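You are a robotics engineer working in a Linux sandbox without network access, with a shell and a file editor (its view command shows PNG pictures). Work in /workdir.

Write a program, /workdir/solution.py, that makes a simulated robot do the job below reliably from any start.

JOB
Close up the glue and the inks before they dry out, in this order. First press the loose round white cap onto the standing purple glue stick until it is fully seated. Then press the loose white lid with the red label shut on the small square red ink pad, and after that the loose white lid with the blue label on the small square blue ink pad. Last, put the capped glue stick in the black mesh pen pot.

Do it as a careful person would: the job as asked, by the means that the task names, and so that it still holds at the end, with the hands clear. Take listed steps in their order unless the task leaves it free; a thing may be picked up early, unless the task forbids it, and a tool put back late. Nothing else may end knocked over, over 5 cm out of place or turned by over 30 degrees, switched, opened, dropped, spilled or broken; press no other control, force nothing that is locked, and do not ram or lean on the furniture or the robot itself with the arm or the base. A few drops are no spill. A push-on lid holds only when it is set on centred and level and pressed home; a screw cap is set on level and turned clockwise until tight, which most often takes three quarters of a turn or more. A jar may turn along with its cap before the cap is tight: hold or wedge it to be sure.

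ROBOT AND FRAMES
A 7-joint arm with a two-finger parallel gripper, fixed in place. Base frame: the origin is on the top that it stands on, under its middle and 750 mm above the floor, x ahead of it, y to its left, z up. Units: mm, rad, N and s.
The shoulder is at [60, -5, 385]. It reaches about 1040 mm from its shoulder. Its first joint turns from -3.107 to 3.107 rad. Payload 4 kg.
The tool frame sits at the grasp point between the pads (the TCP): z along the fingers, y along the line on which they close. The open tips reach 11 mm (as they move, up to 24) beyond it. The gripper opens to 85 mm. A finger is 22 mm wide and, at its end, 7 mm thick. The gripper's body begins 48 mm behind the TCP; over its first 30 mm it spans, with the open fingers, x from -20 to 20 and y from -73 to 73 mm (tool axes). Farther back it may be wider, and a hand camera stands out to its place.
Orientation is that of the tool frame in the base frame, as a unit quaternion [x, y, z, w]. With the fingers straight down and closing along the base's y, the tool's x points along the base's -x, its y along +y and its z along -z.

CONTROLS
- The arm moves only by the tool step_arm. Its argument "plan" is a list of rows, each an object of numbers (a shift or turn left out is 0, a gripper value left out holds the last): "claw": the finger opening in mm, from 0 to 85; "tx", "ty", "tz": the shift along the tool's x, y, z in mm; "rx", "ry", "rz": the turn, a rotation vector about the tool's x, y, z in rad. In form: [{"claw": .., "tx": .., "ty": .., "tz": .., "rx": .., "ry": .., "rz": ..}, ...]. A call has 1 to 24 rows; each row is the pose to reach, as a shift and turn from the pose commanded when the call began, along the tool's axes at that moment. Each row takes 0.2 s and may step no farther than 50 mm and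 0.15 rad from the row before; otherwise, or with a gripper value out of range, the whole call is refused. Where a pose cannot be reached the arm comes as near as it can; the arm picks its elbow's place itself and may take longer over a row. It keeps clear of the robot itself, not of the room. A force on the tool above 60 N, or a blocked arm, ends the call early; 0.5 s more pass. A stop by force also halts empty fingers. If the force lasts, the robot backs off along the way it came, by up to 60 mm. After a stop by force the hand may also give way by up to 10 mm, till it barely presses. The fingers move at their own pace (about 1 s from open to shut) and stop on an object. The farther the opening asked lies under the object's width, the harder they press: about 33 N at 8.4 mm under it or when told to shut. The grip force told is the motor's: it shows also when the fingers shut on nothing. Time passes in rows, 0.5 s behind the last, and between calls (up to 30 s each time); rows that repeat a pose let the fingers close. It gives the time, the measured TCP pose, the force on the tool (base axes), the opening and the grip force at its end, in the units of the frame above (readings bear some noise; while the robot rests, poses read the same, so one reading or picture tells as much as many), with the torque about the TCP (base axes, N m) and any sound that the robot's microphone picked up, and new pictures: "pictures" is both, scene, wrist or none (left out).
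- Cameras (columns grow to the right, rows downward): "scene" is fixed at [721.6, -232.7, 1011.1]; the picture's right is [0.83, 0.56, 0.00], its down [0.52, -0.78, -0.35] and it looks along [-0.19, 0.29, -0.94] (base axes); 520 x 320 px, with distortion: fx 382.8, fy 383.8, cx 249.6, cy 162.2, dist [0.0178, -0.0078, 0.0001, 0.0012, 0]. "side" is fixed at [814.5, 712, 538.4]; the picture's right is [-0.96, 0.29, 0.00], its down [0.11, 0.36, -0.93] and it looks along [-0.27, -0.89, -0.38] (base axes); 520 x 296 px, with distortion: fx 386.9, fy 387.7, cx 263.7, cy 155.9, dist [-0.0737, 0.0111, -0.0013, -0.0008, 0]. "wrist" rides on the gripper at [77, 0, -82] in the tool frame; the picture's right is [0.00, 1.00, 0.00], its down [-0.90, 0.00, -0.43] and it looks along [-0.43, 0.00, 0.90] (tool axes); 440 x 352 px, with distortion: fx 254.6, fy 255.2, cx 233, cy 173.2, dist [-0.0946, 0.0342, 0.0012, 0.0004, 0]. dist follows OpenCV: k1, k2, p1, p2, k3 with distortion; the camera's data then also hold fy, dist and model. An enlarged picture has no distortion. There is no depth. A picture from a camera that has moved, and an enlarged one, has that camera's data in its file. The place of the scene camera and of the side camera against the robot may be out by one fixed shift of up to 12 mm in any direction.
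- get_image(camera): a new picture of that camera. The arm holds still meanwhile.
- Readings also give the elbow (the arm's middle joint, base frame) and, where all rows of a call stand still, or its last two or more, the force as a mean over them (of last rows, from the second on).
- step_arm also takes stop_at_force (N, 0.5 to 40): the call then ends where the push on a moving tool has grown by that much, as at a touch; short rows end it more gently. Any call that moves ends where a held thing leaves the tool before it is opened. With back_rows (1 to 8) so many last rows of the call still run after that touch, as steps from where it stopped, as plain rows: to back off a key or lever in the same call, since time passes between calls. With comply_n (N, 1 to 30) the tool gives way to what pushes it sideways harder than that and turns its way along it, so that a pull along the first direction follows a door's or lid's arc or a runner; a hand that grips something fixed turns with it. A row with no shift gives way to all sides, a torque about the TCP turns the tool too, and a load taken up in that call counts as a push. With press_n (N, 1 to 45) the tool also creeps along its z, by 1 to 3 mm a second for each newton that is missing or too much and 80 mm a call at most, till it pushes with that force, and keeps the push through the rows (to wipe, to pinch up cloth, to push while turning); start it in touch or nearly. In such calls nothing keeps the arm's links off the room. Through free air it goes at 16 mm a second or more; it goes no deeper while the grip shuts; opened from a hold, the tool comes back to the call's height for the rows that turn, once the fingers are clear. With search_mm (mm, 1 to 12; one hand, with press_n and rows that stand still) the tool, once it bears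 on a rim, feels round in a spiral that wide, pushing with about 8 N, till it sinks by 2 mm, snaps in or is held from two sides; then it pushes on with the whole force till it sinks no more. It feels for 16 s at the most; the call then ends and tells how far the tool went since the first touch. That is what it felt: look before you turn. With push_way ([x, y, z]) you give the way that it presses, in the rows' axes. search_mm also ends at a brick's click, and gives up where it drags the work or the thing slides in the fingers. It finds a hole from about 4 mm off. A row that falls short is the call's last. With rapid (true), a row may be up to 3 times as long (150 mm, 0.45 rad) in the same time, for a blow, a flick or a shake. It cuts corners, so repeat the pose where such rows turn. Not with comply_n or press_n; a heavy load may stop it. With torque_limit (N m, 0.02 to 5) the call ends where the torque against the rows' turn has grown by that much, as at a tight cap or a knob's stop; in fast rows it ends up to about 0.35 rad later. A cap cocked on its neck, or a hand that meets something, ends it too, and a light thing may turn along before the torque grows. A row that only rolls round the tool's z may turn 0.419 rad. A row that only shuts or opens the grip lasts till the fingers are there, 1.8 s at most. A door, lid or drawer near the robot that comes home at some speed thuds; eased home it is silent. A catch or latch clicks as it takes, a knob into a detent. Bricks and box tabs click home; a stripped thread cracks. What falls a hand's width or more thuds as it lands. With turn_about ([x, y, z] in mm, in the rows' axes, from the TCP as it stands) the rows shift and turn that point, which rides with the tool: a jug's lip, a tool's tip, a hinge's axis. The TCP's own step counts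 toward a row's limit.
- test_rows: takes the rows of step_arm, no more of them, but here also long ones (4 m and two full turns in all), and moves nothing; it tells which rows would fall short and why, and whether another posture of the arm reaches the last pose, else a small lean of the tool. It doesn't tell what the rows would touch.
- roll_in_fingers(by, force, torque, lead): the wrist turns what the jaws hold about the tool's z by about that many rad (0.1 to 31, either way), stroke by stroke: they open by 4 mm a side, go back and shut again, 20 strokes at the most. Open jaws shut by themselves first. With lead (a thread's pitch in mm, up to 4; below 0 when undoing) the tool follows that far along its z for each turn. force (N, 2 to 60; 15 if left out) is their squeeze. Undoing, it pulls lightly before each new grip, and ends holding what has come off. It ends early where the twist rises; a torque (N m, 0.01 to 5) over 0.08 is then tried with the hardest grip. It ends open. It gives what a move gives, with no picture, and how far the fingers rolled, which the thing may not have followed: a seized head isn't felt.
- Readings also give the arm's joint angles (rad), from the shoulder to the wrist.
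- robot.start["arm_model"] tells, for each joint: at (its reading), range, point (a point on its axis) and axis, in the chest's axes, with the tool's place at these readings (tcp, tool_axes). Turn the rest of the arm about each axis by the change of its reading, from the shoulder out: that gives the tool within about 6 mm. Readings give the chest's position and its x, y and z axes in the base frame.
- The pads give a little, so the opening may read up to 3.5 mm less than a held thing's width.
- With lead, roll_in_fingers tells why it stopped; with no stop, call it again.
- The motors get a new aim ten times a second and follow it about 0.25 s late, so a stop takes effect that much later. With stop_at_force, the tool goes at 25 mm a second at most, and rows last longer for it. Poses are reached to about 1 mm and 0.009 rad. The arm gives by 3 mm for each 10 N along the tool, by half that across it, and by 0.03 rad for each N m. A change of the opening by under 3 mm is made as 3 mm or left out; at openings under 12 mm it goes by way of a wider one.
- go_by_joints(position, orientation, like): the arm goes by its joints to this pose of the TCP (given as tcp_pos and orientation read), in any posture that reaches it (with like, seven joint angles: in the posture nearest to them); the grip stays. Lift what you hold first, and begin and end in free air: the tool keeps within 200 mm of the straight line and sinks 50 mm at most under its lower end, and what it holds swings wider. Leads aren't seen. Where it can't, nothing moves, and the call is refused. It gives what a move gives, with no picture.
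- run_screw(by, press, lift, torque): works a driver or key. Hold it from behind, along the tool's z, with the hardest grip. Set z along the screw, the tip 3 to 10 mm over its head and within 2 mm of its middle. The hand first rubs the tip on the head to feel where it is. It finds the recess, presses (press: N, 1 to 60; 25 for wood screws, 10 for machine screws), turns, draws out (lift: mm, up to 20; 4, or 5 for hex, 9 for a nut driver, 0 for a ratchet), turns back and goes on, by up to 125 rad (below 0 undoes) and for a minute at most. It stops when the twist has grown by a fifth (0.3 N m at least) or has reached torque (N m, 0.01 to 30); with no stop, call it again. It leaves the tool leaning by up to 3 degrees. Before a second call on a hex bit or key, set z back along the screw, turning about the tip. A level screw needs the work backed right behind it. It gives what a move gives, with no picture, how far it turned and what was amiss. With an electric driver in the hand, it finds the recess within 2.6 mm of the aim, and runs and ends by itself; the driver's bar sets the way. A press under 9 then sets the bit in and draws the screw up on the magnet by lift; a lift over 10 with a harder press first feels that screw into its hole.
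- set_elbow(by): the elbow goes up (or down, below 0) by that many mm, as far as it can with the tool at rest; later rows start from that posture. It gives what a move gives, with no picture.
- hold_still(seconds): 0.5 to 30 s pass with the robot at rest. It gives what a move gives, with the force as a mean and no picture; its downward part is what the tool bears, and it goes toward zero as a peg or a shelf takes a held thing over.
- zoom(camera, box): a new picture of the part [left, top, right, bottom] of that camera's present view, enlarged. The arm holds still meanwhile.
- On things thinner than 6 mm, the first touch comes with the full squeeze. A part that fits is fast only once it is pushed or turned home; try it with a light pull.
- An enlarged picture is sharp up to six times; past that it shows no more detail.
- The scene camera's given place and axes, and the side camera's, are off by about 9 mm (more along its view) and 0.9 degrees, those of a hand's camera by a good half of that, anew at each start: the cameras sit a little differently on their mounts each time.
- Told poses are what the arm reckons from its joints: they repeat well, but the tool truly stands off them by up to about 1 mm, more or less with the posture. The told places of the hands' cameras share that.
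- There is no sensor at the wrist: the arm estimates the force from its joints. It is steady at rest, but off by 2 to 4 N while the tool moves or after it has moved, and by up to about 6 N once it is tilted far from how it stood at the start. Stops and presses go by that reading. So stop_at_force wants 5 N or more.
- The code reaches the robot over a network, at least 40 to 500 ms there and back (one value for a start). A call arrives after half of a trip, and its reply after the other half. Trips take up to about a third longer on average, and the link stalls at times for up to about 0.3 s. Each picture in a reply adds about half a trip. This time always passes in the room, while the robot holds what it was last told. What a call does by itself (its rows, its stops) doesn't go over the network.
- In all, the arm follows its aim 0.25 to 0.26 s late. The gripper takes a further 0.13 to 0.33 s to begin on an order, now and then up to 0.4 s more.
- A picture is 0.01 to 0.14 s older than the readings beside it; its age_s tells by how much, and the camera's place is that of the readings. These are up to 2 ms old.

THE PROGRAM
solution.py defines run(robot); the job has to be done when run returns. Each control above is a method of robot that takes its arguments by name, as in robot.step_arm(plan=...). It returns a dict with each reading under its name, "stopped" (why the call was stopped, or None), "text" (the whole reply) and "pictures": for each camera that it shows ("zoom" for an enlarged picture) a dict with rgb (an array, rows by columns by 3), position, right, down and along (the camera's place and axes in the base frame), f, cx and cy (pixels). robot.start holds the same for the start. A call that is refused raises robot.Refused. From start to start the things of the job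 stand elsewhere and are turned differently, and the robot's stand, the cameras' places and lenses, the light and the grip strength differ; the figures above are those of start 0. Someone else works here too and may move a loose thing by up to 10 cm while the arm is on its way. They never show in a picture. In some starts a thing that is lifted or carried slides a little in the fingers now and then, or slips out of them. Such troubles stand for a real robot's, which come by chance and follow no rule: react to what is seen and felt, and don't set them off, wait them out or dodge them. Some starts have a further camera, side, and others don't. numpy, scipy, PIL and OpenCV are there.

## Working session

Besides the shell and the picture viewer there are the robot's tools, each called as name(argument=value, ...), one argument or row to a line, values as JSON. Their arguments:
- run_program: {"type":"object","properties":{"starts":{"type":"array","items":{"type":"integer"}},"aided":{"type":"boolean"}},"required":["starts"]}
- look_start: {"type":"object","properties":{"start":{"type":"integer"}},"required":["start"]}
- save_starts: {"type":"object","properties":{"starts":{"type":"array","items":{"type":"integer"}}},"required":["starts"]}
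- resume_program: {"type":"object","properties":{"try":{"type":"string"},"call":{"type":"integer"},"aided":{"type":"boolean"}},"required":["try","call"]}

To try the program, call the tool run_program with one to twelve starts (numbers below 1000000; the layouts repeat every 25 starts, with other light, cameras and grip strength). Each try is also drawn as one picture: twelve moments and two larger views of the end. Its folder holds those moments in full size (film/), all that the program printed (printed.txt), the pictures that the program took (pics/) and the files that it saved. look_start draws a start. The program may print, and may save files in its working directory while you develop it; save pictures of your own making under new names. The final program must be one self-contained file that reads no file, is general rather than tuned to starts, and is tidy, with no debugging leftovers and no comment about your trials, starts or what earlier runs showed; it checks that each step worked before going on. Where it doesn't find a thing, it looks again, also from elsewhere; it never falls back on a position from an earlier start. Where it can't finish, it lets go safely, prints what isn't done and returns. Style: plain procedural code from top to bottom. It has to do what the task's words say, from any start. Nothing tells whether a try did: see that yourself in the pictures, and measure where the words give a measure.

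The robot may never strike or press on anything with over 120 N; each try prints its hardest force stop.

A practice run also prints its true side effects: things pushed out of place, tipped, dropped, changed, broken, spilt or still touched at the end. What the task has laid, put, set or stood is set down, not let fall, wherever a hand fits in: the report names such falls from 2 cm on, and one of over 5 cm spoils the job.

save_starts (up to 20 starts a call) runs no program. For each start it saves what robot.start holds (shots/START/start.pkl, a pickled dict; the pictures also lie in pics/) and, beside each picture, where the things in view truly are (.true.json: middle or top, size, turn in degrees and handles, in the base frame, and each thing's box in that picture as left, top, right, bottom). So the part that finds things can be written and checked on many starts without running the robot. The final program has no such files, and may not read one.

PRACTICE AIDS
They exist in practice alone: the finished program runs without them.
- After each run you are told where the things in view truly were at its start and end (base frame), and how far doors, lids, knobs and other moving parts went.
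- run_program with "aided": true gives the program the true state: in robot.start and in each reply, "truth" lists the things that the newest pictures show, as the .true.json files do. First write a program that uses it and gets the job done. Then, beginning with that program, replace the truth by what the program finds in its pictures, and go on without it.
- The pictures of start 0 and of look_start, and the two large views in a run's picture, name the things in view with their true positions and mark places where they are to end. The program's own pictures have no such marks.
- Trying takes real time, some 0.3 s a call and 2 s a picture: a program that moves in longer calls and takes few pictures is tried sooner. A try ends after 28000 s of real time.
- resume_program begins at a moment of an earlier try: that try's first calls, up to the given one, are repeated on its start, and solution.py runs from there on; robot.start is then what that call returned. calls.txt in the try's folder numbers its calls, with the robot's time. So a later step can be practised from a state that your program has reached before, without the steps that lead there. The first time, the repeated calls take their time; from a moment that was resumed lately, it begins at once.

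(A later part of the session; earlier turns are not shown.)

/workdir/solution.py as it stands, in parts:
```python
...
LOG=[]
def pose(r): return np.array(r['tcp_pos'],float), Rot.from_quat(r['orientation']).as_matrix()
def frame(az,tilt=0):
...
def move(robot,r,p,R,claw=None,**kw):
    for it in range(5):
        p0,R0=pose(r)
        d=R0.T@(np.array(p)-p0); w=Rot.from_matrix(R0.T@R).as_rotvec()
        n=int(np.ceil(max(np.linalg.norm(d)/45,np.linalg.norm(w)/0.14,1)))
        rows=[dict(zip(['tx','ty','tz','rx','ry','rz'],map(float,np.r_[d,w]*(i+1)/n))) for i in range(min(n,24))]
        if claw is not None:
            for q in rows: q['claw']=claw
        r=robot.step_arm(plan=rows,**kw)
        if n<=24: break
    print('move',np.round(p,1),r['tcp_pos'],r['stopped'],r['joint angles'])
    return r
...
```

run_program(
  starts=[6],
  aided=true,
)

```text
start 6: the program ran to its end; ended at 20 s after 23 calls; force stops 0; side effects: none; picture: runs/003_start6/film.png
truly, at the start (base frame, mm): purple glue stick middle [473.0, 93.0, 44.0], turned 167.0 degrees; red ink pad middle [508.0, 188.0, 10.0], turned 115.0 degrees; blue ink pad middle [501.0, -85.0, 10.0], turned -135.0 degrees; pen pot middle [269.0, 178.0, 49.0], turned -87.0 degrees; blue ink pad lid middle [610.0, 10.0, 6.0], turned 0.0 degrees; purple glue stick cap middle [390.0, 100.0, 15.0], turned 0.0 degrees; red ink pad lid middle [620.0, 150.0, 6.0], turned 0.0 degrees; small acrylic block middle [470.0, 286.0, 12.0], turned 5.0 degrees; stamp scrubbing pad middle [760.0, 220.0, 7.0], turned 0.0 degrees
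truly, at the end (base frame, mm): purple glue stick middle [473.0, 93.0, 44.0], turned 167.0 degrees; red ink pad middle [508.0, 188.0, 10.0], turned 115.0 degrees; blue ink pad middle [501.0, -85.0, 10.0], turned -135.0 degrees; pen pot middle [269.0, 178.0, 49.0], turned -87.0 degrees; red ink pad lid middle [620.0, 150.0, 6.0], turned 0.0 degrees; blue ink pad lid middle [610.0, 10.0, 6.0], turned 0.0 degrees; stamp scrubbing pad middle [760.0, 220.0, 7.0], turned 0.0 degrees; small acrylic block middle [470.0, 286.0, 12.0], turned 5.0 degrees; purple glue stick cap middle [390.0, 100.0, 15.0], turned 0.0 degrees; black ink pad middle [553.0, 380.0, 11.0], turned -19.0 degrees; black ink pad lid middle [553.0, 380.0, 6.0], turned -19.0 degrees; stamp case lid middle [765.0, 369.0, 16.0], turned to -0.0 degrees (shut 0.0, open 178.0); bone stamp middle [723.0, 390.0, 6.0], turned 0.0 degrees; stamp case middle [765.0, 367.0, 5.0], turned 0.0 degrees; dog stamp middle [451.0, 372.0, 19.0], turned 0.0 degrees; large acrylic block middle [453.0, 373.0, 9.0], turned -180.0 degrees
truly, parts that move: stamp case lid turns from 0 (shut) to 178 (open) degrees: -0 at the start, -0 to -0 on the way, -0 at the end
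 0.0], [0.0, 1.0, 0.0], [0.0, 0.0, 1.0]]
2.67 times; it has an f, cx and cy of its own
{'position': array([541.1, 149.7, 140.9]), 'right': array([ 0.0052,  1.    , -0.0019]), 'down': array([ 0.9013, -0.0039,  0.4332]), 'along': array([ 0.4331, -0.004 , -0.9013]), 'f': 679.6, 'cx': 220.1, 'cy': 121.4, 'age_s': 0.125, 'rgb': (351, 440, 3)} ['stopped', 'text', '2.67 times; it has an f, cx and cy of its own', 'truth', 'pictures']
move [620.3 150.5 250. ] [620.1, 149.8, 251.4] None [-0.166, 0.972, -0.981, 1.199, 0.778, 1.342, 2.395]
4.06 times; it has an f, cx and cy of its own
{'position': array([-173.7,  600.2,  446.6]), 'right': array([-0.7463, -0.6657,  0.    ]), 'down': array([-0.2061,  0.2311, -0.9508]), 'along': array([ 0.6329, -0.7096, -0.3097]), 'f': 1569.5, 'cx': 520.1, 'cy': -85.5, 'age_s': 0.112, 'rgb': (295, 520, 3)} ['stopped', 'text', '4.06 times; it has an f, cx and cy of its own', 'truth', 'pictures']
4.05 times; it has an f, cx and cy of its own
{'position': array([-173.7,  600.2,  446.6]), 'right': array([-0.7463, -0.6657,  0.    ]), 'down': array([-0.2061,  0.2311, -0.9508]), 'along': array([ 0.6329, -0.7096, -0.3097]), 'f': 1565.7, 'cx': 426.1, 'cy': -182.6, 'age_s': 0.112, 'rgb': (295, 520, 3)} ['stopped', 'text', '4.05 times; it has an f, cx and cy of its own', 'truth', 'pictures']
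4.01 times; it has an f, cx and cy of its own
{'position': array([-173.7,  600.2,  446.6]), 'right': array([-0.7463, -0.6657,  0.    ]), 'down': array([-0.2061,  0.2311, -0.9508]), 'along': array([ 0.6329, -0.7096, -0.3097]), 'f': 1550.6, 'cx': 688.7, 'cy': -177.3, 'age_s': 0.121, 'rgb': (295, 520, 3)} ['stopped', 'text', '4.01 times; it has an f, cx and cy of its own', 'truth', 'pictures']
4.02 times; it has an f, cx and cy of its own
{'position': array([-173.7,  600.2,  446.6]), 'right': array([-0.7463, -0.6657,  0.    ]), 'down': array([-0.2061,  0.2311, -0.9508]), 'along': array([ 0.6329, -0.7096, -0.3097]), 'f': 1556.2, 'cx': 743.1, 'cy': -97.2, 'age_s': 0.12, 'rgb': (295, 520, 3)} ['stopped', 'text', '4.02 times; it has an f, cx and cy of its own', 'truth', 'pictures']
4.02 times; it has an f, cx and cy of its own
{'position': array([-173.7,  600.2,  446.6]), 'right': array([-0.7463, -0.6657,  0.    ]), 'down': array([-0.2061,  0.2311, -0.9508]), 'along': array([ 0.6329, -0.7096, -0.3097]), 'f': 1556.2, 'cx': 372.6, 'cy': -274.3, 'age_s': 0.13, 'rgb': (295, 520, 3)} ['stopped', 'text', '4.02 times; it has an f, cx and cy of its own', 'truth', 'pictures']
```

```bash
cd /workdir; ls runs/003_start6 runs/003_start6/pics | tr '\n' ' '; grep '^move' runs/003_start6/printed.txt; head -5 runs/003_start6/calls.txt
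cat > mont.py <<'E'
import cv2,sys,numpy as np
def mont(ims,out,cols=3,scale=1):
    ims=[cv2.imread(i) if isinstance(i,str) else i for i in ims]
    h=max(i.shape[0] for i in ims); w=max(i.shape[1] for i in ims)
    rows=(len(ims)+cols-1)//cols
    M=np.zeros((rows*h,cols*w,3),np.uint8)
    for k,i in enumerate(ims): M[k//cols*h:k//cols*h+i.shape[0],k%cols*w:k%cols*w+i.shape[1]]=i
    if scale!=1: M=cv2.resize(M,None,fx=scale,fy=scale,interpolation=cv2.INTER_AREA if scale<1 else cv2.INTER_CUBIC)
    cv2.imwrite(out,M)
if __name__=='__main__': mont(sys.argv[3:],'m.png',int(sys.argv[1]),float(sys.argv[2]))
E
python3 mont.py 3 1 runs/003_start6/pics/*zoom*.png
```

```text
runs/003_start6: calls.txt film film.png pics printed.txt solution.py  runs/003_start6/pics: 000_scene.json 000_scene.png 000_side.json 000_side.png 000_wrist.json 000_wrist.png 001_zoom.json 001_zoom.png 004_wrist.json 004_wrist.png 005_zoom.json 005_zoom.png 009_wrist.json 009_wrist.png 010_zoom.json 010_zoom.png 014_wrist.json 014_wrist.png 015_zoom.json 015_zoom.png 018_wrist.json 018_wrist.png 020_zoom.json 020_zoom.png 022_zoom.json 022_zoom.png 023_zoom.json 023_zoom.png 024_zoom.json 024_zoom.png 025_zoom.json 025_zoom.png 026_zoom.json 026_zoom.png move [542.9 -20.8 170. ] [542.6, -20.7, 169.5] None [-0.595, 0.942, -0.97, 1.674, 0.892, 1.03, 2.461]
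move [473.  93. 170.] [473.3, 92.7, 170.4] None [-0.387, 0.85, -0.974, 1.885, 0.899, 0.922, 2.112]
move [473.  93. 120.] [473.5, 93.4, 119.3] None [-0.337, 0.93, -0.874, 1.915, 1.004, 0.812, 2.028]
move [473.5  93.4 170. ] [473.6, 93.2, 170.9] None [-0.389, 0.848, -0.97, 1.883, 0.888, 0.916, 2.115]
move [390. 100. 170.] [390.0, 99.9, 170.4] None [-0.372, 0.731, -0.974, 2.14, 0.916, 0.777, 1.934]
move [390. 100.  60.] [389.0, 100.3, 58.9] None [-0.178, 0.942, -0.668, 2.189, 1.354, 0.539, 1.567]
move [389.  100.3 170. ] [390.0, 100.2, 171.2] None [-0.377, 0.726, -0.974, 2.145, 0.918, 0.766, 1.934]
move [508. 188. 170.] [507.7, 187.9, 168.1] None [-0.133, 0.93, -0.929, 1.658, 0.852, 1.018, 2.056]
move [508. 188.  60.] [508.4, 188.1, 60.0] None [-0.07, 1.1, -0.789, 1.7, 1.042, 0.82, 1.922]
move [508.4 188.1 170. ] [508.2, 188.0, 170.8] None [-0.141, 0.923, -0.935, 1.667, 0.855, 1.007, 2.044]
move [620. 150. 170.] [620.7, 149.9, 169.3] None [-0.154, 1.068, -0.913, 1.278, 0.843, 1.189, 2.346]
move [620. 150.  60.] [620.3, 150.5, 59.7] None [-0.129, 1.223, -0.827, 1.321, 0.963, 1.007, 2.26]
move [620.3 150.5 250. ] [620.1, 149.8, 251.4] None [-0.166, 0.972, -0.981, 1.199, 0.778, 1.342, 2.395]
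1 0.1 s zoom
2 1.7 s step_arm
3 3.1 s step_arm
4 4.2 s step_arm
5 4.4 s zoom
```

View /workdir/m.png

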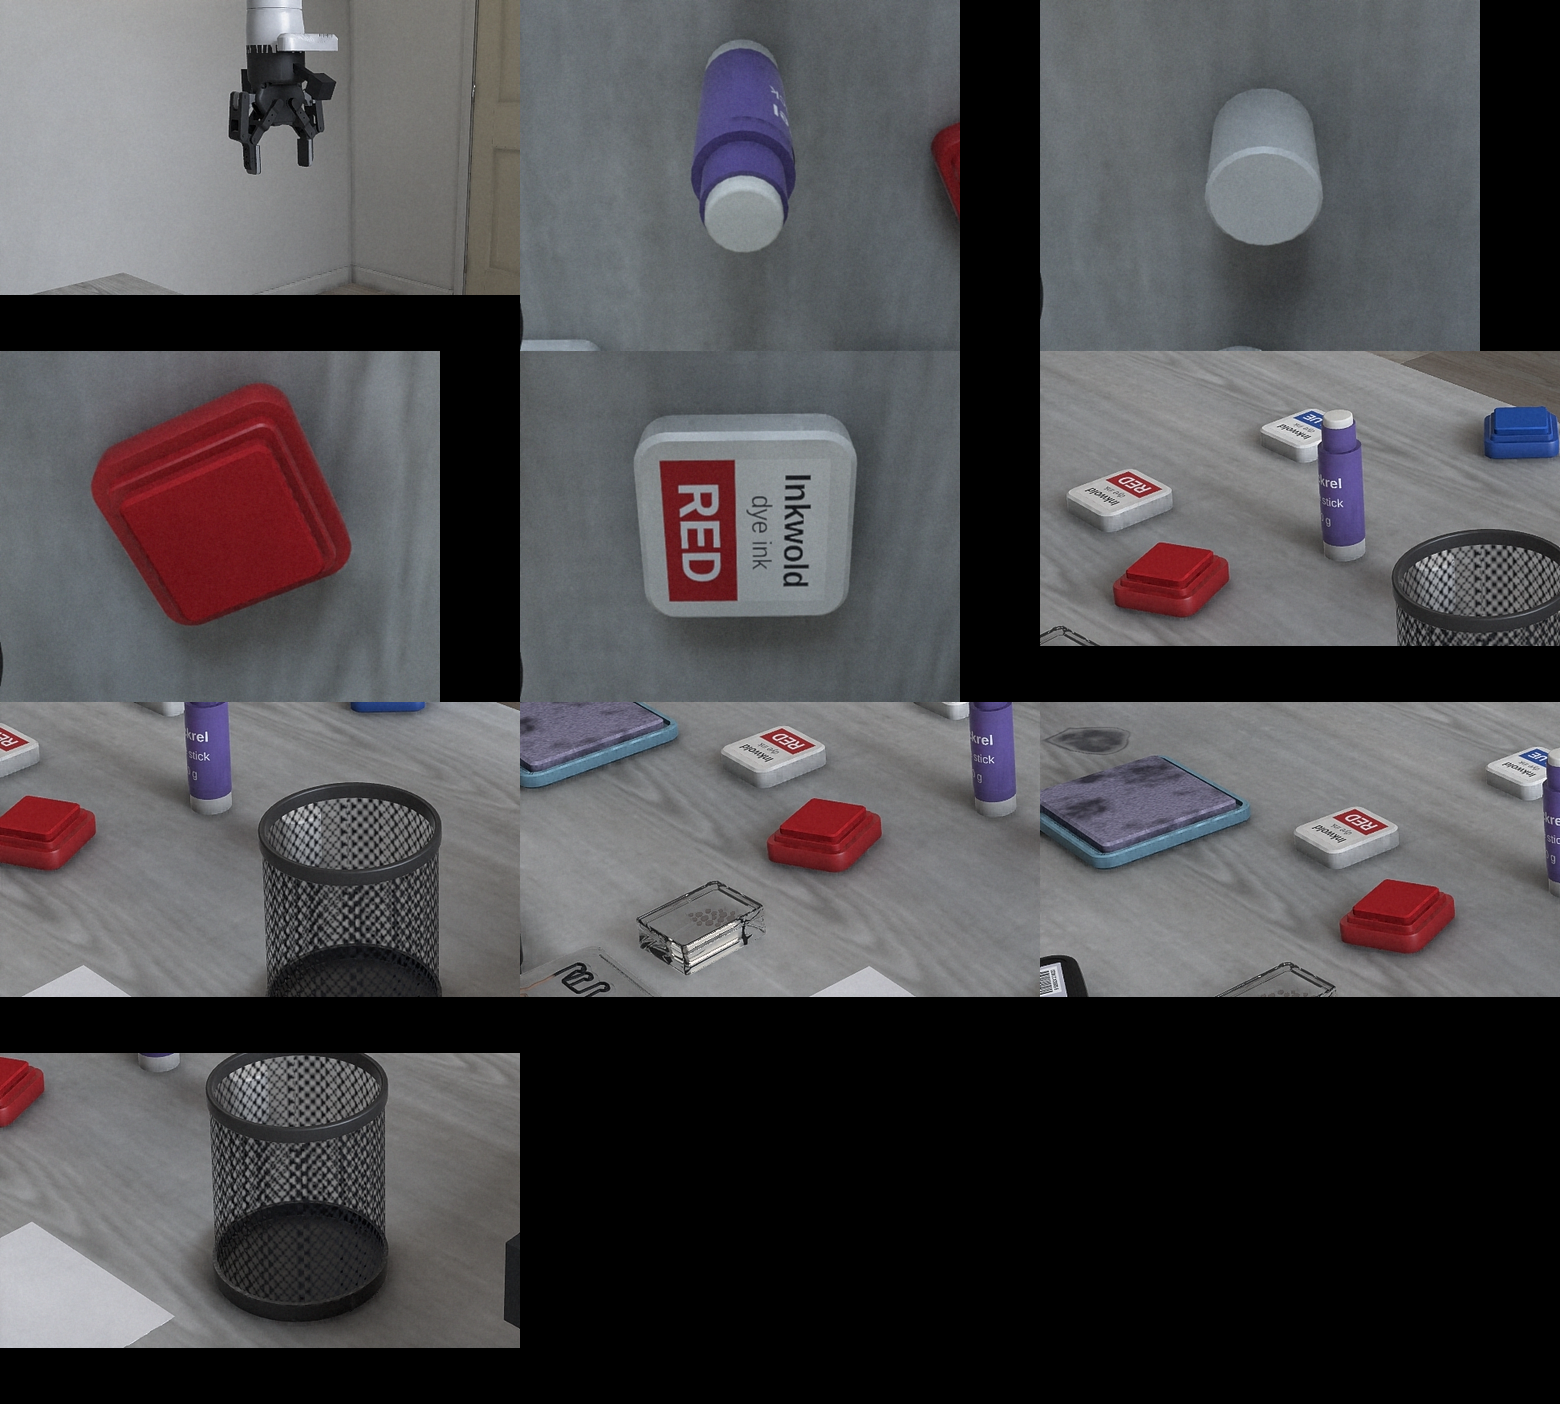

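```bash
cd /workdir; cat > devlib.py <<'E'
import numpy as np, pickle
from scipy.spatial.transform import Rotation as Rot
S={}
def pose(r=None):
    r=r or S['r']
    return np.array(r['tcp_pos'],float), Rot.from_quat(r['orientation']).as_matrix()
def frame(az,tilt=0):
    x=np.array([np.cos(az),np.sin(az),0]); z=np.array([0,0,-1.]); y=np.cross(z,x)
    return np.c_[x,y,z]@Rot.from_rotvec([0,tilt,0]).as_matrix()
def rep(tag):
    r=S['r']; extra=[l for l in r['text'].split('\n') if l.split(':')[0] not in ('time_s','tcp_pos','orientation','contact_force','wrist_torque','grip_width','grasp_force','joint angles','elbow','chest position','chest axes')]
    print(tag,r['time_s'],r['tcp_pos'],'F',r['contact_force'],'w',r['grip_width'],r['grasp_force'],r['stopped'],extra)
def move(p,R=None,claw=None,step=45,quiet=True,**kw):
    robot=S['robot']
    for it in range(5):
        p0,R0=pose()
        d=R0.T@(np.array(p)-p0); w=Rot.from_matrix(R0.T@R).as_rotvec() if R is not None else np.zeros(3)
        n=int(np.ceil(max(np.linalg.norm(d)/step,np.linalg.norm(w)/0.14,1)))
        rows=[dict(zip(['tx','ty','tz','rx','ry','rz'],map(float,np.r_[d,w]*(i+1)/n))) for i in range(min(n,24))]
        if claw is not None:
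            for q in rows: q['claw']=claw
        S['r']=robot.step_arm(plan=rows,**kw)
        if n<=24: break
    if not quiet or S['r']['stopped']: rep('move '+str(np.round(p,1)))
def shift(d,n=1,**kw):
    p0,R0=pose(); d=R0.T@np.array(d,float)
    S['r']=S['robot'].step_arm(plan=[dict(zip(['tx','ty','tz'],map(float,d*(i+1)/n))) for i in range(n)],**kw)
def grip(w,**kw):
    S['r']=S['robot'].step_arm(plan=[{'claw':w}],**kw); rep('grip')
def proj(c,p):
    v=np.array(p)-c['position']; return c['cx']+c['f']*(v@c['right'])/(v@c['along']),c['cy']+c['f']*(v@c['down'])/(v@c['along'])
def zoom(cam,p,w):
    c=dict(S['robot'].start['pictures'][cam]); H,W=c['rgb'].shape[:2]
    if cam=='wrist':
        p0,R0=pose(S['robot'].start); p1,R1=pose(); M=R1@R0.T
        c['position']=p1+M@(c['position']-p0)
        for k in ('right','down','along'): c[k]=M@c[k]
    u,v=proj(c,p); a=w*W/H; u=np.clip(u,a,W-a); v=np.clip(v,w,H-w)
    z=S['robot'].zoom(camera=cam,box=[int(u-a),int(v-w),int(u+a),int(v+w)])
    return z
def truth(z,key):
    for t in z['truth']:
        if key in t['name']: print('    T',t['name'],t['centre'],t.get('yaw'),t.get('tilt'),t.get('foot_top_z'))
E
cat > exp.py <<'E'
def run(robot):
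    S['robot']=robot; S['r']=robot.start
    T={t['name']:t for t in robot.start['truth']}
    D=frame(np.pi)
    move([560,60,150],D,claw=0); move([560,60,40],D,quiet=False)
    shift([0,0,-25],10,stop_at_force=6); rep('table')
    for i in range(3): shift([0,0,-1]); rep('tab')
    move([560,60,150],D,claw=60)
    c=np.array(T['purple glue stick cap']['centre']); s=np.array(T['purple glue stick']['centre'])
    move([c[0],c[1],150],D); move([c[0],c[1],33],D,quiet=False)
    for i in range(3): move([c[0],c[1],33],D,quiet=False)
    grip(0); zoom('wrist',c,65)
    move([c[0],c[1],140],D); move([s[0],s[1],130],D,quiet=False)
    for i in range(3): move([s[0],s[1],125],D,quiet=False)
    z=zoom('wrist',pose()[0]+[0,0,-20],65); truth(z,'glue')
    for i in range(20):
        shift([0,0,-2]); rep('down')
        if abs(S['r']['contact_force'][2])>42: break
    z=zoom('side',s+[0,0,30],26); truth(z,'glue')
    z=zoom('wrist',pose()[0]+[0,0,-20],65)
    shift([0,0,10]); rep('up'); grip(60)
    move([s[0],s[1],160],D)
    z=zoom('side',s+[0,0,30],26); truth(z,'glue')
    c=np.array(T['red ink pad lid']['centre']); s=np.array(T['red ink pad']['centre'])
    move([c[0],c[1],160],D,claw=75); move([c[0],c[1],24],D); move([c[0],c[1],24],D,quiet=False)
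    grip(0); zoom('wrist',c,75)
    D2=frame(np.pi+np.radians(25))
    move([c[0],c[1],100],D); move([s[0],s[1],100],D2); 
    for i in range(3): move([s[0],s[1],48],D2,quiet=False)
    z=zoom('wrist',pose()[0]+[0,0,-20],75); truth(z,'red')
    for i in range(20):
        shift([0,0,-2]); rep('down')
        if abs(S['r']['contact_force'][2])>42: break
    z=zoom('side',s,25); truth(z,'red')
    shift([0,0,10]); rep('up'); grip(75)
    move([s[0],s[1],160],D2)
    z=zoom('side',s,25); truth(z,'red')
E
cat devlib.py exp.py > solution.py
```

```text
(no output)
```

run_program(
  starts=[6],
  aided=true,
)

```text
start 6: the program ran to its end; ended at 79 s after 82 calls; force stops 0; side effects: none; picture: runs/004_start6/film.png
truly, at the start (base frame, mm): purple glue stick middle [473.0, 93.0, 44.0], turned 167.0 degrees; red ink pad middle [508.0, 188.0, 10.0], turned 115.0 degrees; blue ink pad middle [501.0, -85.0, 10.0], turned -135.0 degrees; pen pot middle [269.0, 178.0, 49.0], turned -87.0 degrees; blue ink pad lid middle [610.0, 10.0, 6.0], turned 0.0 degrees; purple glue stick cap middle [390.0, 100.0, 15.0], turned 0.0 degrees; red ink pad lid middle [620.0, 150.0, 6.0], turned 0.0 degrees; small acrylic block middle [470.0, 286.0, 12.0], turned 5.0 degrees; stamp scrubbing pad middle [760.0, 220.0, 7.0], turned 0.0 degrees
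truly, at the end (base frame, mm): purple glue stick middle [470.0, 94.0, 44.0], turned 165.0 degrees; red ink pad middle [510.0, 190.0, 10.0], turned 115.0 degrees; blue ink pad middle [501.0, -85.0, 10.0], turned -135.0 degrees; pen pot middle [269.0, 178.0, 49.0], turned -87.0 degrees; purple glue stick cap middle [470.0, 94.0, 84.0], turned 4.0 degrees; red ink pad lid middle [510.0, 190.0, 19.0], turned 25.0 degrees; small acrylic block middle [470.0, 286.0, 12.0], turned 5.0 degrees; dog stamp middle [451.0, 372.0, 19.0], turned 0.0 degrees; large acrylic block middle [453.0, 373.0, 9.0], turned -180.0 degrees; black ink pad middle [553.0, 380.0, 11.0], turned -19.0 degrees; white card scrap middle [339.0, 283.0, 0.0], its own corners [[285.0, 241.0, 0.0], [393.0, 241.0, 0.0], [394.0, 325.0, 0.0], [286.0, 325.0, 0.0]], 100% lying open; black ink pad lid middle [553.0, 380.0, 6.0], turned -19.0 degrees; blue ink pad lid middle [610.0, 10.0, 6.0], turned 0.0 degrees; stamp scrubbing pad middle [760.0, 220.0, 7.0], turned 0.0 degrees; bone stamp middle [723.0, 390.0, 6.0], turned 0.0 degrees; stamp case lid middle [765.0, 369.0, 16.0], turned to -0.0 degrees (shut 0.0, open 178.0)
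truly, parts that move: stamp case lid turns from 0 (shut) to 178 (open) degrees: -0 at the start, -0 to -0 on the way, -0 at the end
5.0] w 49.9 40.9 None ["joints allow a turn about the tool's z of: [6.283, -0.873]"]
down 62.9 [507.8, 188.5, 37.4] F [-1.3, -2.0, 8.9] w 49.9 42.0 None ["joints allow a turn about the tool's z of: [6.283, -0.873]"]
down 63.7 [508.0, 188.5, 37.2] F [-2.5, -2.4, 13.2] w 49.9 42.0 None ["joints allow a turn about the tool's z of: [6.283, -0.873]"]
down 64.5 [508.1, 188.4, 36.7] F [-3.0, -3.2, 15.6] w 49.9 41.5 None ["joints allow a turn about the tool's z of: [6.283, -0.873]", 'heard: snap']
down 65.4 [508.2, 188.4, 36.7] F [-3.5, -3.7, 19.7] w 49.9 41.7 None ["joints allow a turn about the tool's z of: [6.283, -0.873]"]
down 66.2 [508.4, 188.5, 36.6] F [-4.6, -4.4, 23.6] w 49.9 41.9 None ["joints allow a turn about the tool's z of: [6.283, -0.873]"]
down 67.0 [508.6, 188.6, 36.6] F [-5.7, -5.0, 27.7] w 49.9 41.9 None ["joints allow a turn about the tool's z of: [6.283, -0.873]"]
down 67.9 [508.8, 188.9, 36.5] F [-7.0, -5.8, 32.1] w 49.9 41.9 None ["joints allow a turn about the tool's z of: [6.283, -0.873]"]
down 68.7 [509.0, 189.1, 36.4] F [-6.7, -6.4, 35.4] w 49.9 41.9 None ["joints allow a turn about the tool's z of: [6.283, -0.873]"]
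down 69.5 [509.3, 189.3, 36.1] F [-7.7, -6.1, 39.2] w 49.9 42.4 None ["joints allow a turn about the tool's z of: [6.283, -0.873]"]
down 70.4 [509.4, 189.3, 35.8] F [-8.9, -5.7, 41.2] w 49.9 42.3 None ["joints allow a turn about the tool's z of: [6.283, -0.873]"]
down 71.2 [510.7, 189.9, 30.7] F [-5.6, -4.1, 33.1] w 49.9 42.6 None ["joints allow a turn about the tool's z of: [6.283, -0.873]"]
down 72.0 [510.8, 189.9, 30.7] F [-5.6, -4.5, 36.3] w 49.9 41.9 None ["joints allow a turn about the tool's z of: [6.283, -0.873]"]
down 72.9 [510.9, 190.0, 30.6] F [-6.8, -5.1, 40.5] w 49.9 42.2 None ["joints allow a turn about the tool's z of: [6.283, -0.873]"]
down 73.7 [511.0, 190.0, 30.6] F [-8.1, -5.8, 44.9] w 49.9 42.2 None ["joints allow a turn about the tool's z of: [6.283, -0.873]"]
    T red ink pad [510.0, 190.0, 10.0] 115.0 0 [0.0, 20.0]
    T red ink pad lid [510.0, 190.0, 18.0] 25.0 0 [12.0, 24.0]
up 74.8 [511.1, 190.1, 30.6] F [-2.3, -2.3, 24.2] w 49.9 41.7 None ["joints allow a turn about the tool's z of: [6.283, -0.873]"]
grip 77.2 [511.2, 190.4, 31.8] F [-1.1, -0.3, 0.8] w 74.9 0.1 None ['mean force: [-1.1, -0.37, 1.07]', "joints allow a turn about the tool's z of: [6.283, -0.873]", 'heard: pop']
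    T red ink pad [510.0, 190.0, 10.0] 115.0 0 [0.0, 20.0]
    T red ink pad lid [510.0, 190.0, 19.0] 25.0 0 [13.0, 25.0]
```

```bash
cd /workdir; sed -i "s/if l.split(':')\[0\] not in (/if not l.startswith(('joints allow','mean force')) and l.split(':')[0] not in (/" devlib.py; sed -e "s/\"joints allow[^\"]*\"//; s/'mean force[^']*'//; s/None//" runs/004_start6/printed.txt | head -62; python3 mont.py 4 0.75 runs/004_start6/pics/*zoom*.png
```

```text
move [560  60  40] 3.0 [560.3, 60.6, 40.3] F [0.7, -0.6, -0.8] w 0.0 34.8  []
table 5.5 [560.2, 60.5, 23.7] F [0.7, -0.9, -0.4] w 0.0 34.2 stopped in row 10: the force on the tool changed by as much as was asked; the commanded pose now lies on the row's line, as far along as the tool got [, "stopped in row 10: the force on the tool changed by as much as was asked; the commanded pose now lies on the row's line, as far along as the tool got"]
tab 6.4 [560.7, 60.2, 23.7] F [1.1, -1.6, 1.4] w 0.0 34.8  []
tab 7.2 [560.7, 60.2, 23.7] F [0.0, -1.7, 3.6] w 0.0 34.8  []
tab 8.0 [560.7, 60.2, 23.7] F [-0.6, -1.7, 5.7] w 0.0 34.3  []
move [390. 100.  33.] 12.8 [389.8, 100.6, 33.3] F [0.4, -0.3, 0.2] w 60.5 0.0  []
move [390. 100.  33.] 14.4 [390.0, 99.2, 34.0] F [2.1, -0.8, -0.7] w 60.5 0.1  []
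move [390. 100.  33.] 15.2 [390.0, 100.6, 33.2] F [0.5, 0.1, -0.9] w 60.5 0.1  []
move [390. 100.  33.] 16.1 [389.5, 99.4, 33.1] F [0.8, 0.4, -1.7] w 60.5 0.1  []
grip 17.9 [389.6, 99.4, 33.1] F [0.7, 0.5, -1.5] w 25.4 42.7  [, ]
move [473.  93. 130.] 20.5 [472.5, 92.9, 129.3] F [-0.8, 0.0, -0.6] w 25.4 42.9  []
move [473.  93. 125.] 21.4 [473.3, 93.8, 125.7] F [0.7, 0.0, 0.0] w 25.4 43.1  []
move [473.  93. 125.] 22.2 [473.0, 92.2, 124.6] F [1.0, -0.1, 1.0] w 25.4 42.9  []
move [473.  93. 125.] 23.0 [473.7, 93.4, 126.0] F [0.9, -0.1, 1.0] w 25.4 42.8  []
    T purple glue stick [473.0, 93.0, 44.0] 167.0 0 [0.0, 87.0]
    T purple glue stick cap [474.0, 94.0, 108.0] 0.0 0 [93.0, 122.0]
down 24.1 [473.3, 93.6, 123.5] F [0.4, -1.0, 0.9] w 25.4 42.6  []
down 24.9 [472.7, 93.9, 121.0] F [0.7, -0.6, 1.0] w 25.4 42.5  []
down 25.8 [473.2, 93.8, 120.0] F [-0.1, -1.3, -0.3] w 25.4 41.9  []
down 26.6 [473.1, 93.5, 117.3] F [0.7, 0.2, -0.3] w 25.4 43.0  []
down 27.4 [473.1, 93.4, 115.0] F [1.6, -0.7, 0.9] w 25.4 43.3  []
down 28.3 [473.3, 93.4, 114.8] F [1.6, -0.7, 5.4] w 25.4 42.5  []
down 29.1 [473.6, 93.5, 114.8] F [0.9, -0.8, 7.8] w 25.4 43.2  []
down 29.9 [473.6, 93.6, 114.8] F [1.6, -0.6, 11.8] w 25.4 42.9  []
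down 30.8 [473.9, 93.5, 115.0] F [-0.4, -0.6, 16.5] w 25.4 41.9  []
down 31.6 [473.9, 93.7, 114.9] F [-0.2, -1.2, 20.4] w 25.4 43.3  []
down 32.5 [474.1, 93.9, 114.8] F [-1.5, -1.2, 25.1] w 25.4 42.8  []
down 33.3 [474.3, 93.9, 114.4] F [-2.6, -1.4, 29.5] w 25.4 42.1  []
down 34.1 [475.6, 94.0, 113.6] F [-3.1, -2.0, 30.9] w 25.7 42.6  []
down 35.0 [476.3, 94.0, 112.8] F [-0.7, -0.5, 33.3] w 25.7 43.1  []
down 35.8 [475.0, 93.0, 100.4] F [1.1, -0.2, 9.7] w 25.4 42.8  []
down 36.6 [475.3, 92.8, 99.9] F [1.0, 0.3, 12.2] w 25.4 43.2  []
down 37.5 [476.0, 93.4, 99.4] F [1.0, 0.3, 17.3] w 25.4 43.1  []
down 38.3 [476.7, 94.0, 99.2] F [0.6, -0.7, 20.6] w 25.4 42.6  []
down 39.1 [477.2, 94.0, 99.0] F [0.7, -3.0, 24.2] w 25.4 42.9  []
down 40.0 [477.1, 94.1, 98.8] F [0.5, -3.0, 26.2] w 25.4 42.9  []
    T purple glue stick [475.0, 94.0, 44.0] 165.0 2 [0.0, 88.0]
    T purple glue stick cap [477.0, 95.0, 84.0] 5.0 8 [68.0, 100.0]
up 41.2 [474.9, 93.4, 98.7] F [0.5, -0.9, 9.8] w 25.4 43.0  []
grip 43.9 [474.9, 93.0, 99.8] F [-0.9, 0.7, 0.8] w 60.1 0.0  [, ]
    T purple glue stick [470.0, 94.0, 44.0] 165.0 0 [0.0, 87.0]
    T purple glue stick cap [470.0, 94.0, 84.0] 4.0 0 [69.0, 98.0]
move [620. 150.  24.] 49.1 [620.3, 149.9, 24.6] F [-0.1, -0.4, -0.3] w 75.3 0.0  []
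grip 51.2 [620.3, 149.8, 24.5] F [0.0, -0.5, -0.3] w 49.9 41.9  [, ]
move [508. 188.  48.] 55.1 [507.8, 188.2, 47.7] F [-0.1, 0.1, 1.9] w 49.9 42.6  []
move [508. 188.  48.] 56.0 [508.8, 188.1, 49.0] F [-0.4, -0.4, 0.4] w 49.9 42.2  []
move [508. 188.  48.] 56.8 [507.8, 188.3, 47.9] F [0.9, -1.2, 0.7] w 49.9 41.9  []
    T red ink pad [508.0, 188.0, 10.0] 115.0 0 [0.0, 20.0]
    T red ink pad lid [508.0, 188.0, 30.0] 25.0 1 [23.0, 36.0]
down 57.9 [507.8, 188.3, 45.7] F [0.9, -1.8, 0.6] w 49.9 41.7  []
down 58.7 [507.6, 188.6, 43.6] F [1.1, -0.9, 0.7] w 49.9 41.9  []
down 59.5 [507.8, 188.4, 41.3] F [0.3, -1.0, 1.0] w 49.9 41.6  []
down 60.4 [507.7, 188.4, 39.3] F [-0.7, -1.0, 1.4] w 49.9 42.0  []
down 61.2 [507.5, 188.4, 37.7] F [-0.2, -1.9, 2.0] w 49.9 41.5  []
down 62.0 [507.7, 188.5, 37.5] F [-0.7, -2.2, 5.0] w 49.9 40.9  []
down 62.9 [507.8, 188.5, 37.4] F [-1.3, -2.0, 8.9] w 49.9 42.0  []
down 63.7 [508.0, 188.5, 37.2] F [-2.5, -2.4, 13.2] w 49.9 42.0  []
down 64.5 [508.1, 188.4, 36.7] F [-3.0, -3.2, 15.6] w 49.9 41.5  [, 'heard: snap']
down 65.4 [508.2, 188.4, 36.7] F [-3.5, -3.7, 19.7] w 49.9 41.7  []
down 66.2 [508.4, 188.5, 36.6] F [-4.6, -4.4, 23.6] w 49.9 41.9  []
down 67.0 [508.6, 188.6, 36.6] F [-5.7, -5.0, 27.7] w 49.9 41.9  []
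down 67.9 [508.8, 188.9, 36.5] F [-7.0, -5.8, 32.1] w 49.9 41.9  []
```

View /workdir/m.png

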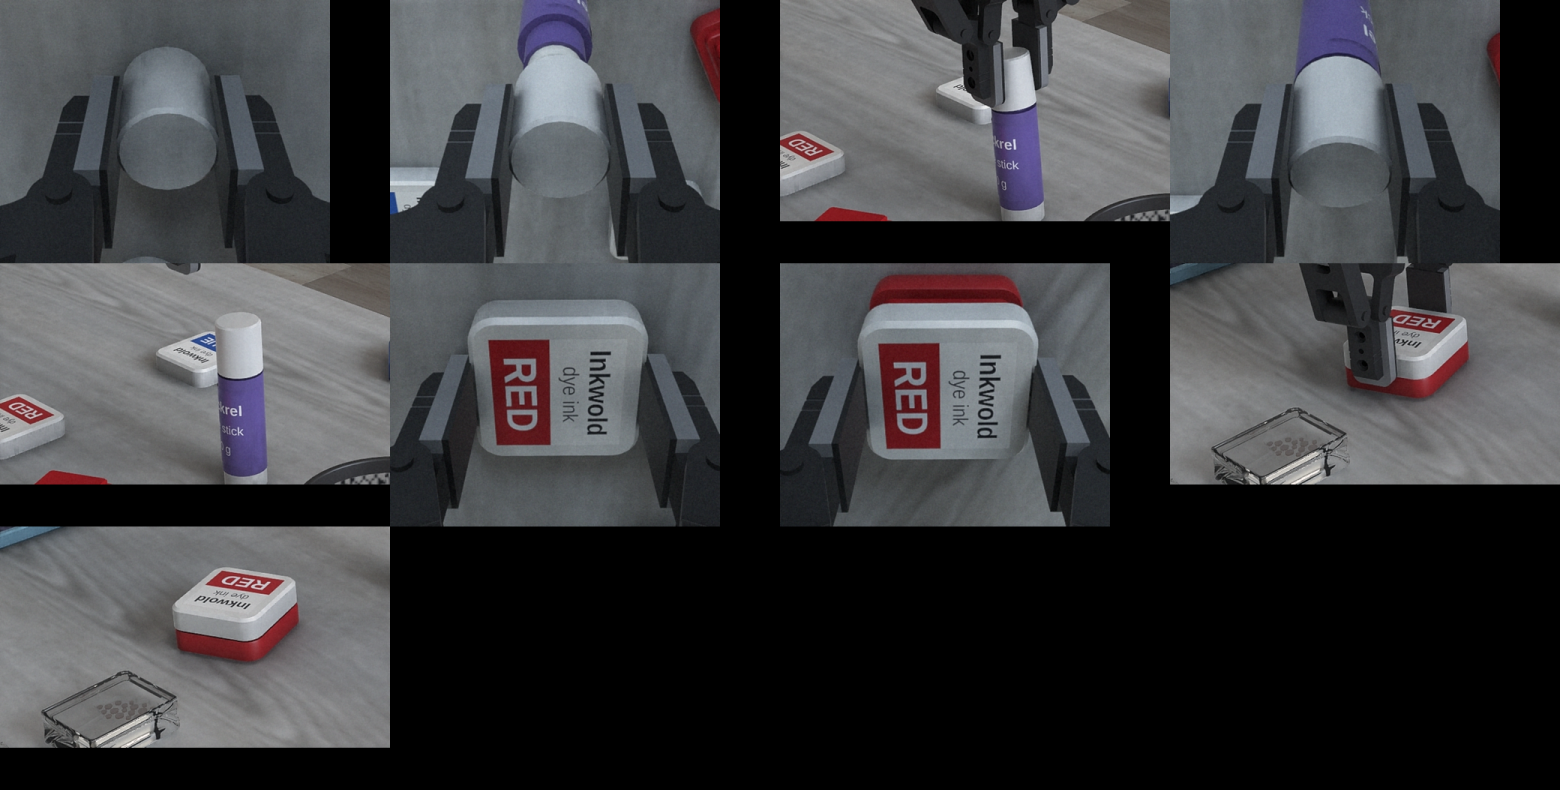

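```bash
cd /workdir; cat > exp.py <<'E'
def run(robot):
    S['robot']=robot; S['r']=robot.start
    T={t['name']:t for t in robot.start['truth']}
    L=[]
    def keep(tag,z,key='zoom'):
        p=z['pictures'][key]; L.append(dict(tag=tag,pic=p,r={k:v for k,v in S['r'].items() if k not in('pictures','truth','arm_model')}))
    c=np.array(T['red ink pad lid']['centre']); az0=np.arctan2(c[1],c[0]-60)
    # turn so that the camera is on the outside
    p,R=pose(); sg=-1 if S['r']['joint angles'][6]>0 else 1
    ang=(np.pi-az0)%(2*np.pi) if sg>0 else -((az0-np.pi)%(2*np.pi))
    S['r']=robot.step_arm(plan=[{'rz':ang*(i+1)/12} for i in range(12)]); print(S['r']['joint angles'])
    move([c[0],c[1],250],frame(az0))
    for w in (85,60,30,0):
        grip(w); S['r']=robot.hold_still(seconds=0.5); rep('h')
        keep(('fingers',w,'full'),robot.get_image(camera='wrist'),'wrist')
        p,R=pose()
        for s in ((-1,1) if w>40 else (0,)):
            keep(('fingers',w,s),zoom('wrist',p+R@[0,s*(w/2+4),0],44 if s else 60))
    grip(85)
    for n,z0,top in [('red ink pad lid',45,12),('red ink pad',50,20),('purple glue stick cap',60,29),('purple glue stick',125,87),('blue ink pad lid',45,12),('blue ink pad',50,20),('pen pot',140,98)]:
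        c=np.array(T[n]['centre']); az0=np.arctan2(c[1],c[0]-60)
        move(np.r_[pose()[0][:2],200])
        views=[(0,0,120,0),(1.4,0,120,0),(-1.4,0,120,20),(0,-0.6,110,0)] if 'stick' not in n or 'cap' in n else [(0,0,160,0),(1.4,0,135,0),(-1.4,0,135,20),(0,-0.6,135,0)]
        if n=='pen pot': views=[(0,0,200,0),(1.4,0,170,0),(-1,0,170,20)]
        if 'blue' in n: views=views[:3]
        for daz,tilt,z,off in views:
            R=frame(az0+daz,tilt)
            move([c[0],c[1],z+40],R); move(np.r_[c[:2],z]-off*R[:,0],R)
            keep((n,'full'),robot.get_image(camera='wrist'),'wrist')
            keep((n,'zoom'),zoom('wrist',np.r_[c[:2],top*0.6],{'pen pot':90,'purple glue stick':60,'purple glue stick cap':30}.get(n,50)))
    pickle.dump(dict(L=L,T=T,start={k:v for k,v in robot.start.items()}),open('data.pkl','wb'))
    move([500,0,250],frame(0))
    out=[]
    for i in range(10): shift([0,0,0]); out.append(S['r']['tcp_pos'])
    print('still',out); out=[]
    for i in range(10): shift([0.1,0,0]); out.append(S['r']['tcp_pos'])
    print('x.1',out); out=[]
    for i in range(10): shift([0,0.5*(-1)**i,0]); out.append(S['r']['tcp_pos'])
    print('y+-.5',out); out=[]
    for i in range(10): shift([0,0,-3*(-1)**i],2); out.append(S['r']['tcp_pos'])
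    print('z+-3',out); out=[]
    for i in range(10): shift([0,0,-3*(-1)**i],2); S['r']=robot.hold_still(seconds=1.5); out.append(S['r']['tcp_pos'])
    print('z+-3 wait',out); out=[]
    for i in range(10): shift([0,0,-1],1); out.append(S['r']['tcp_pos'])
    print('z-1',out); out=[]
E
cat devlib.py exp.py > solution.py
```

```text
(no output)
```

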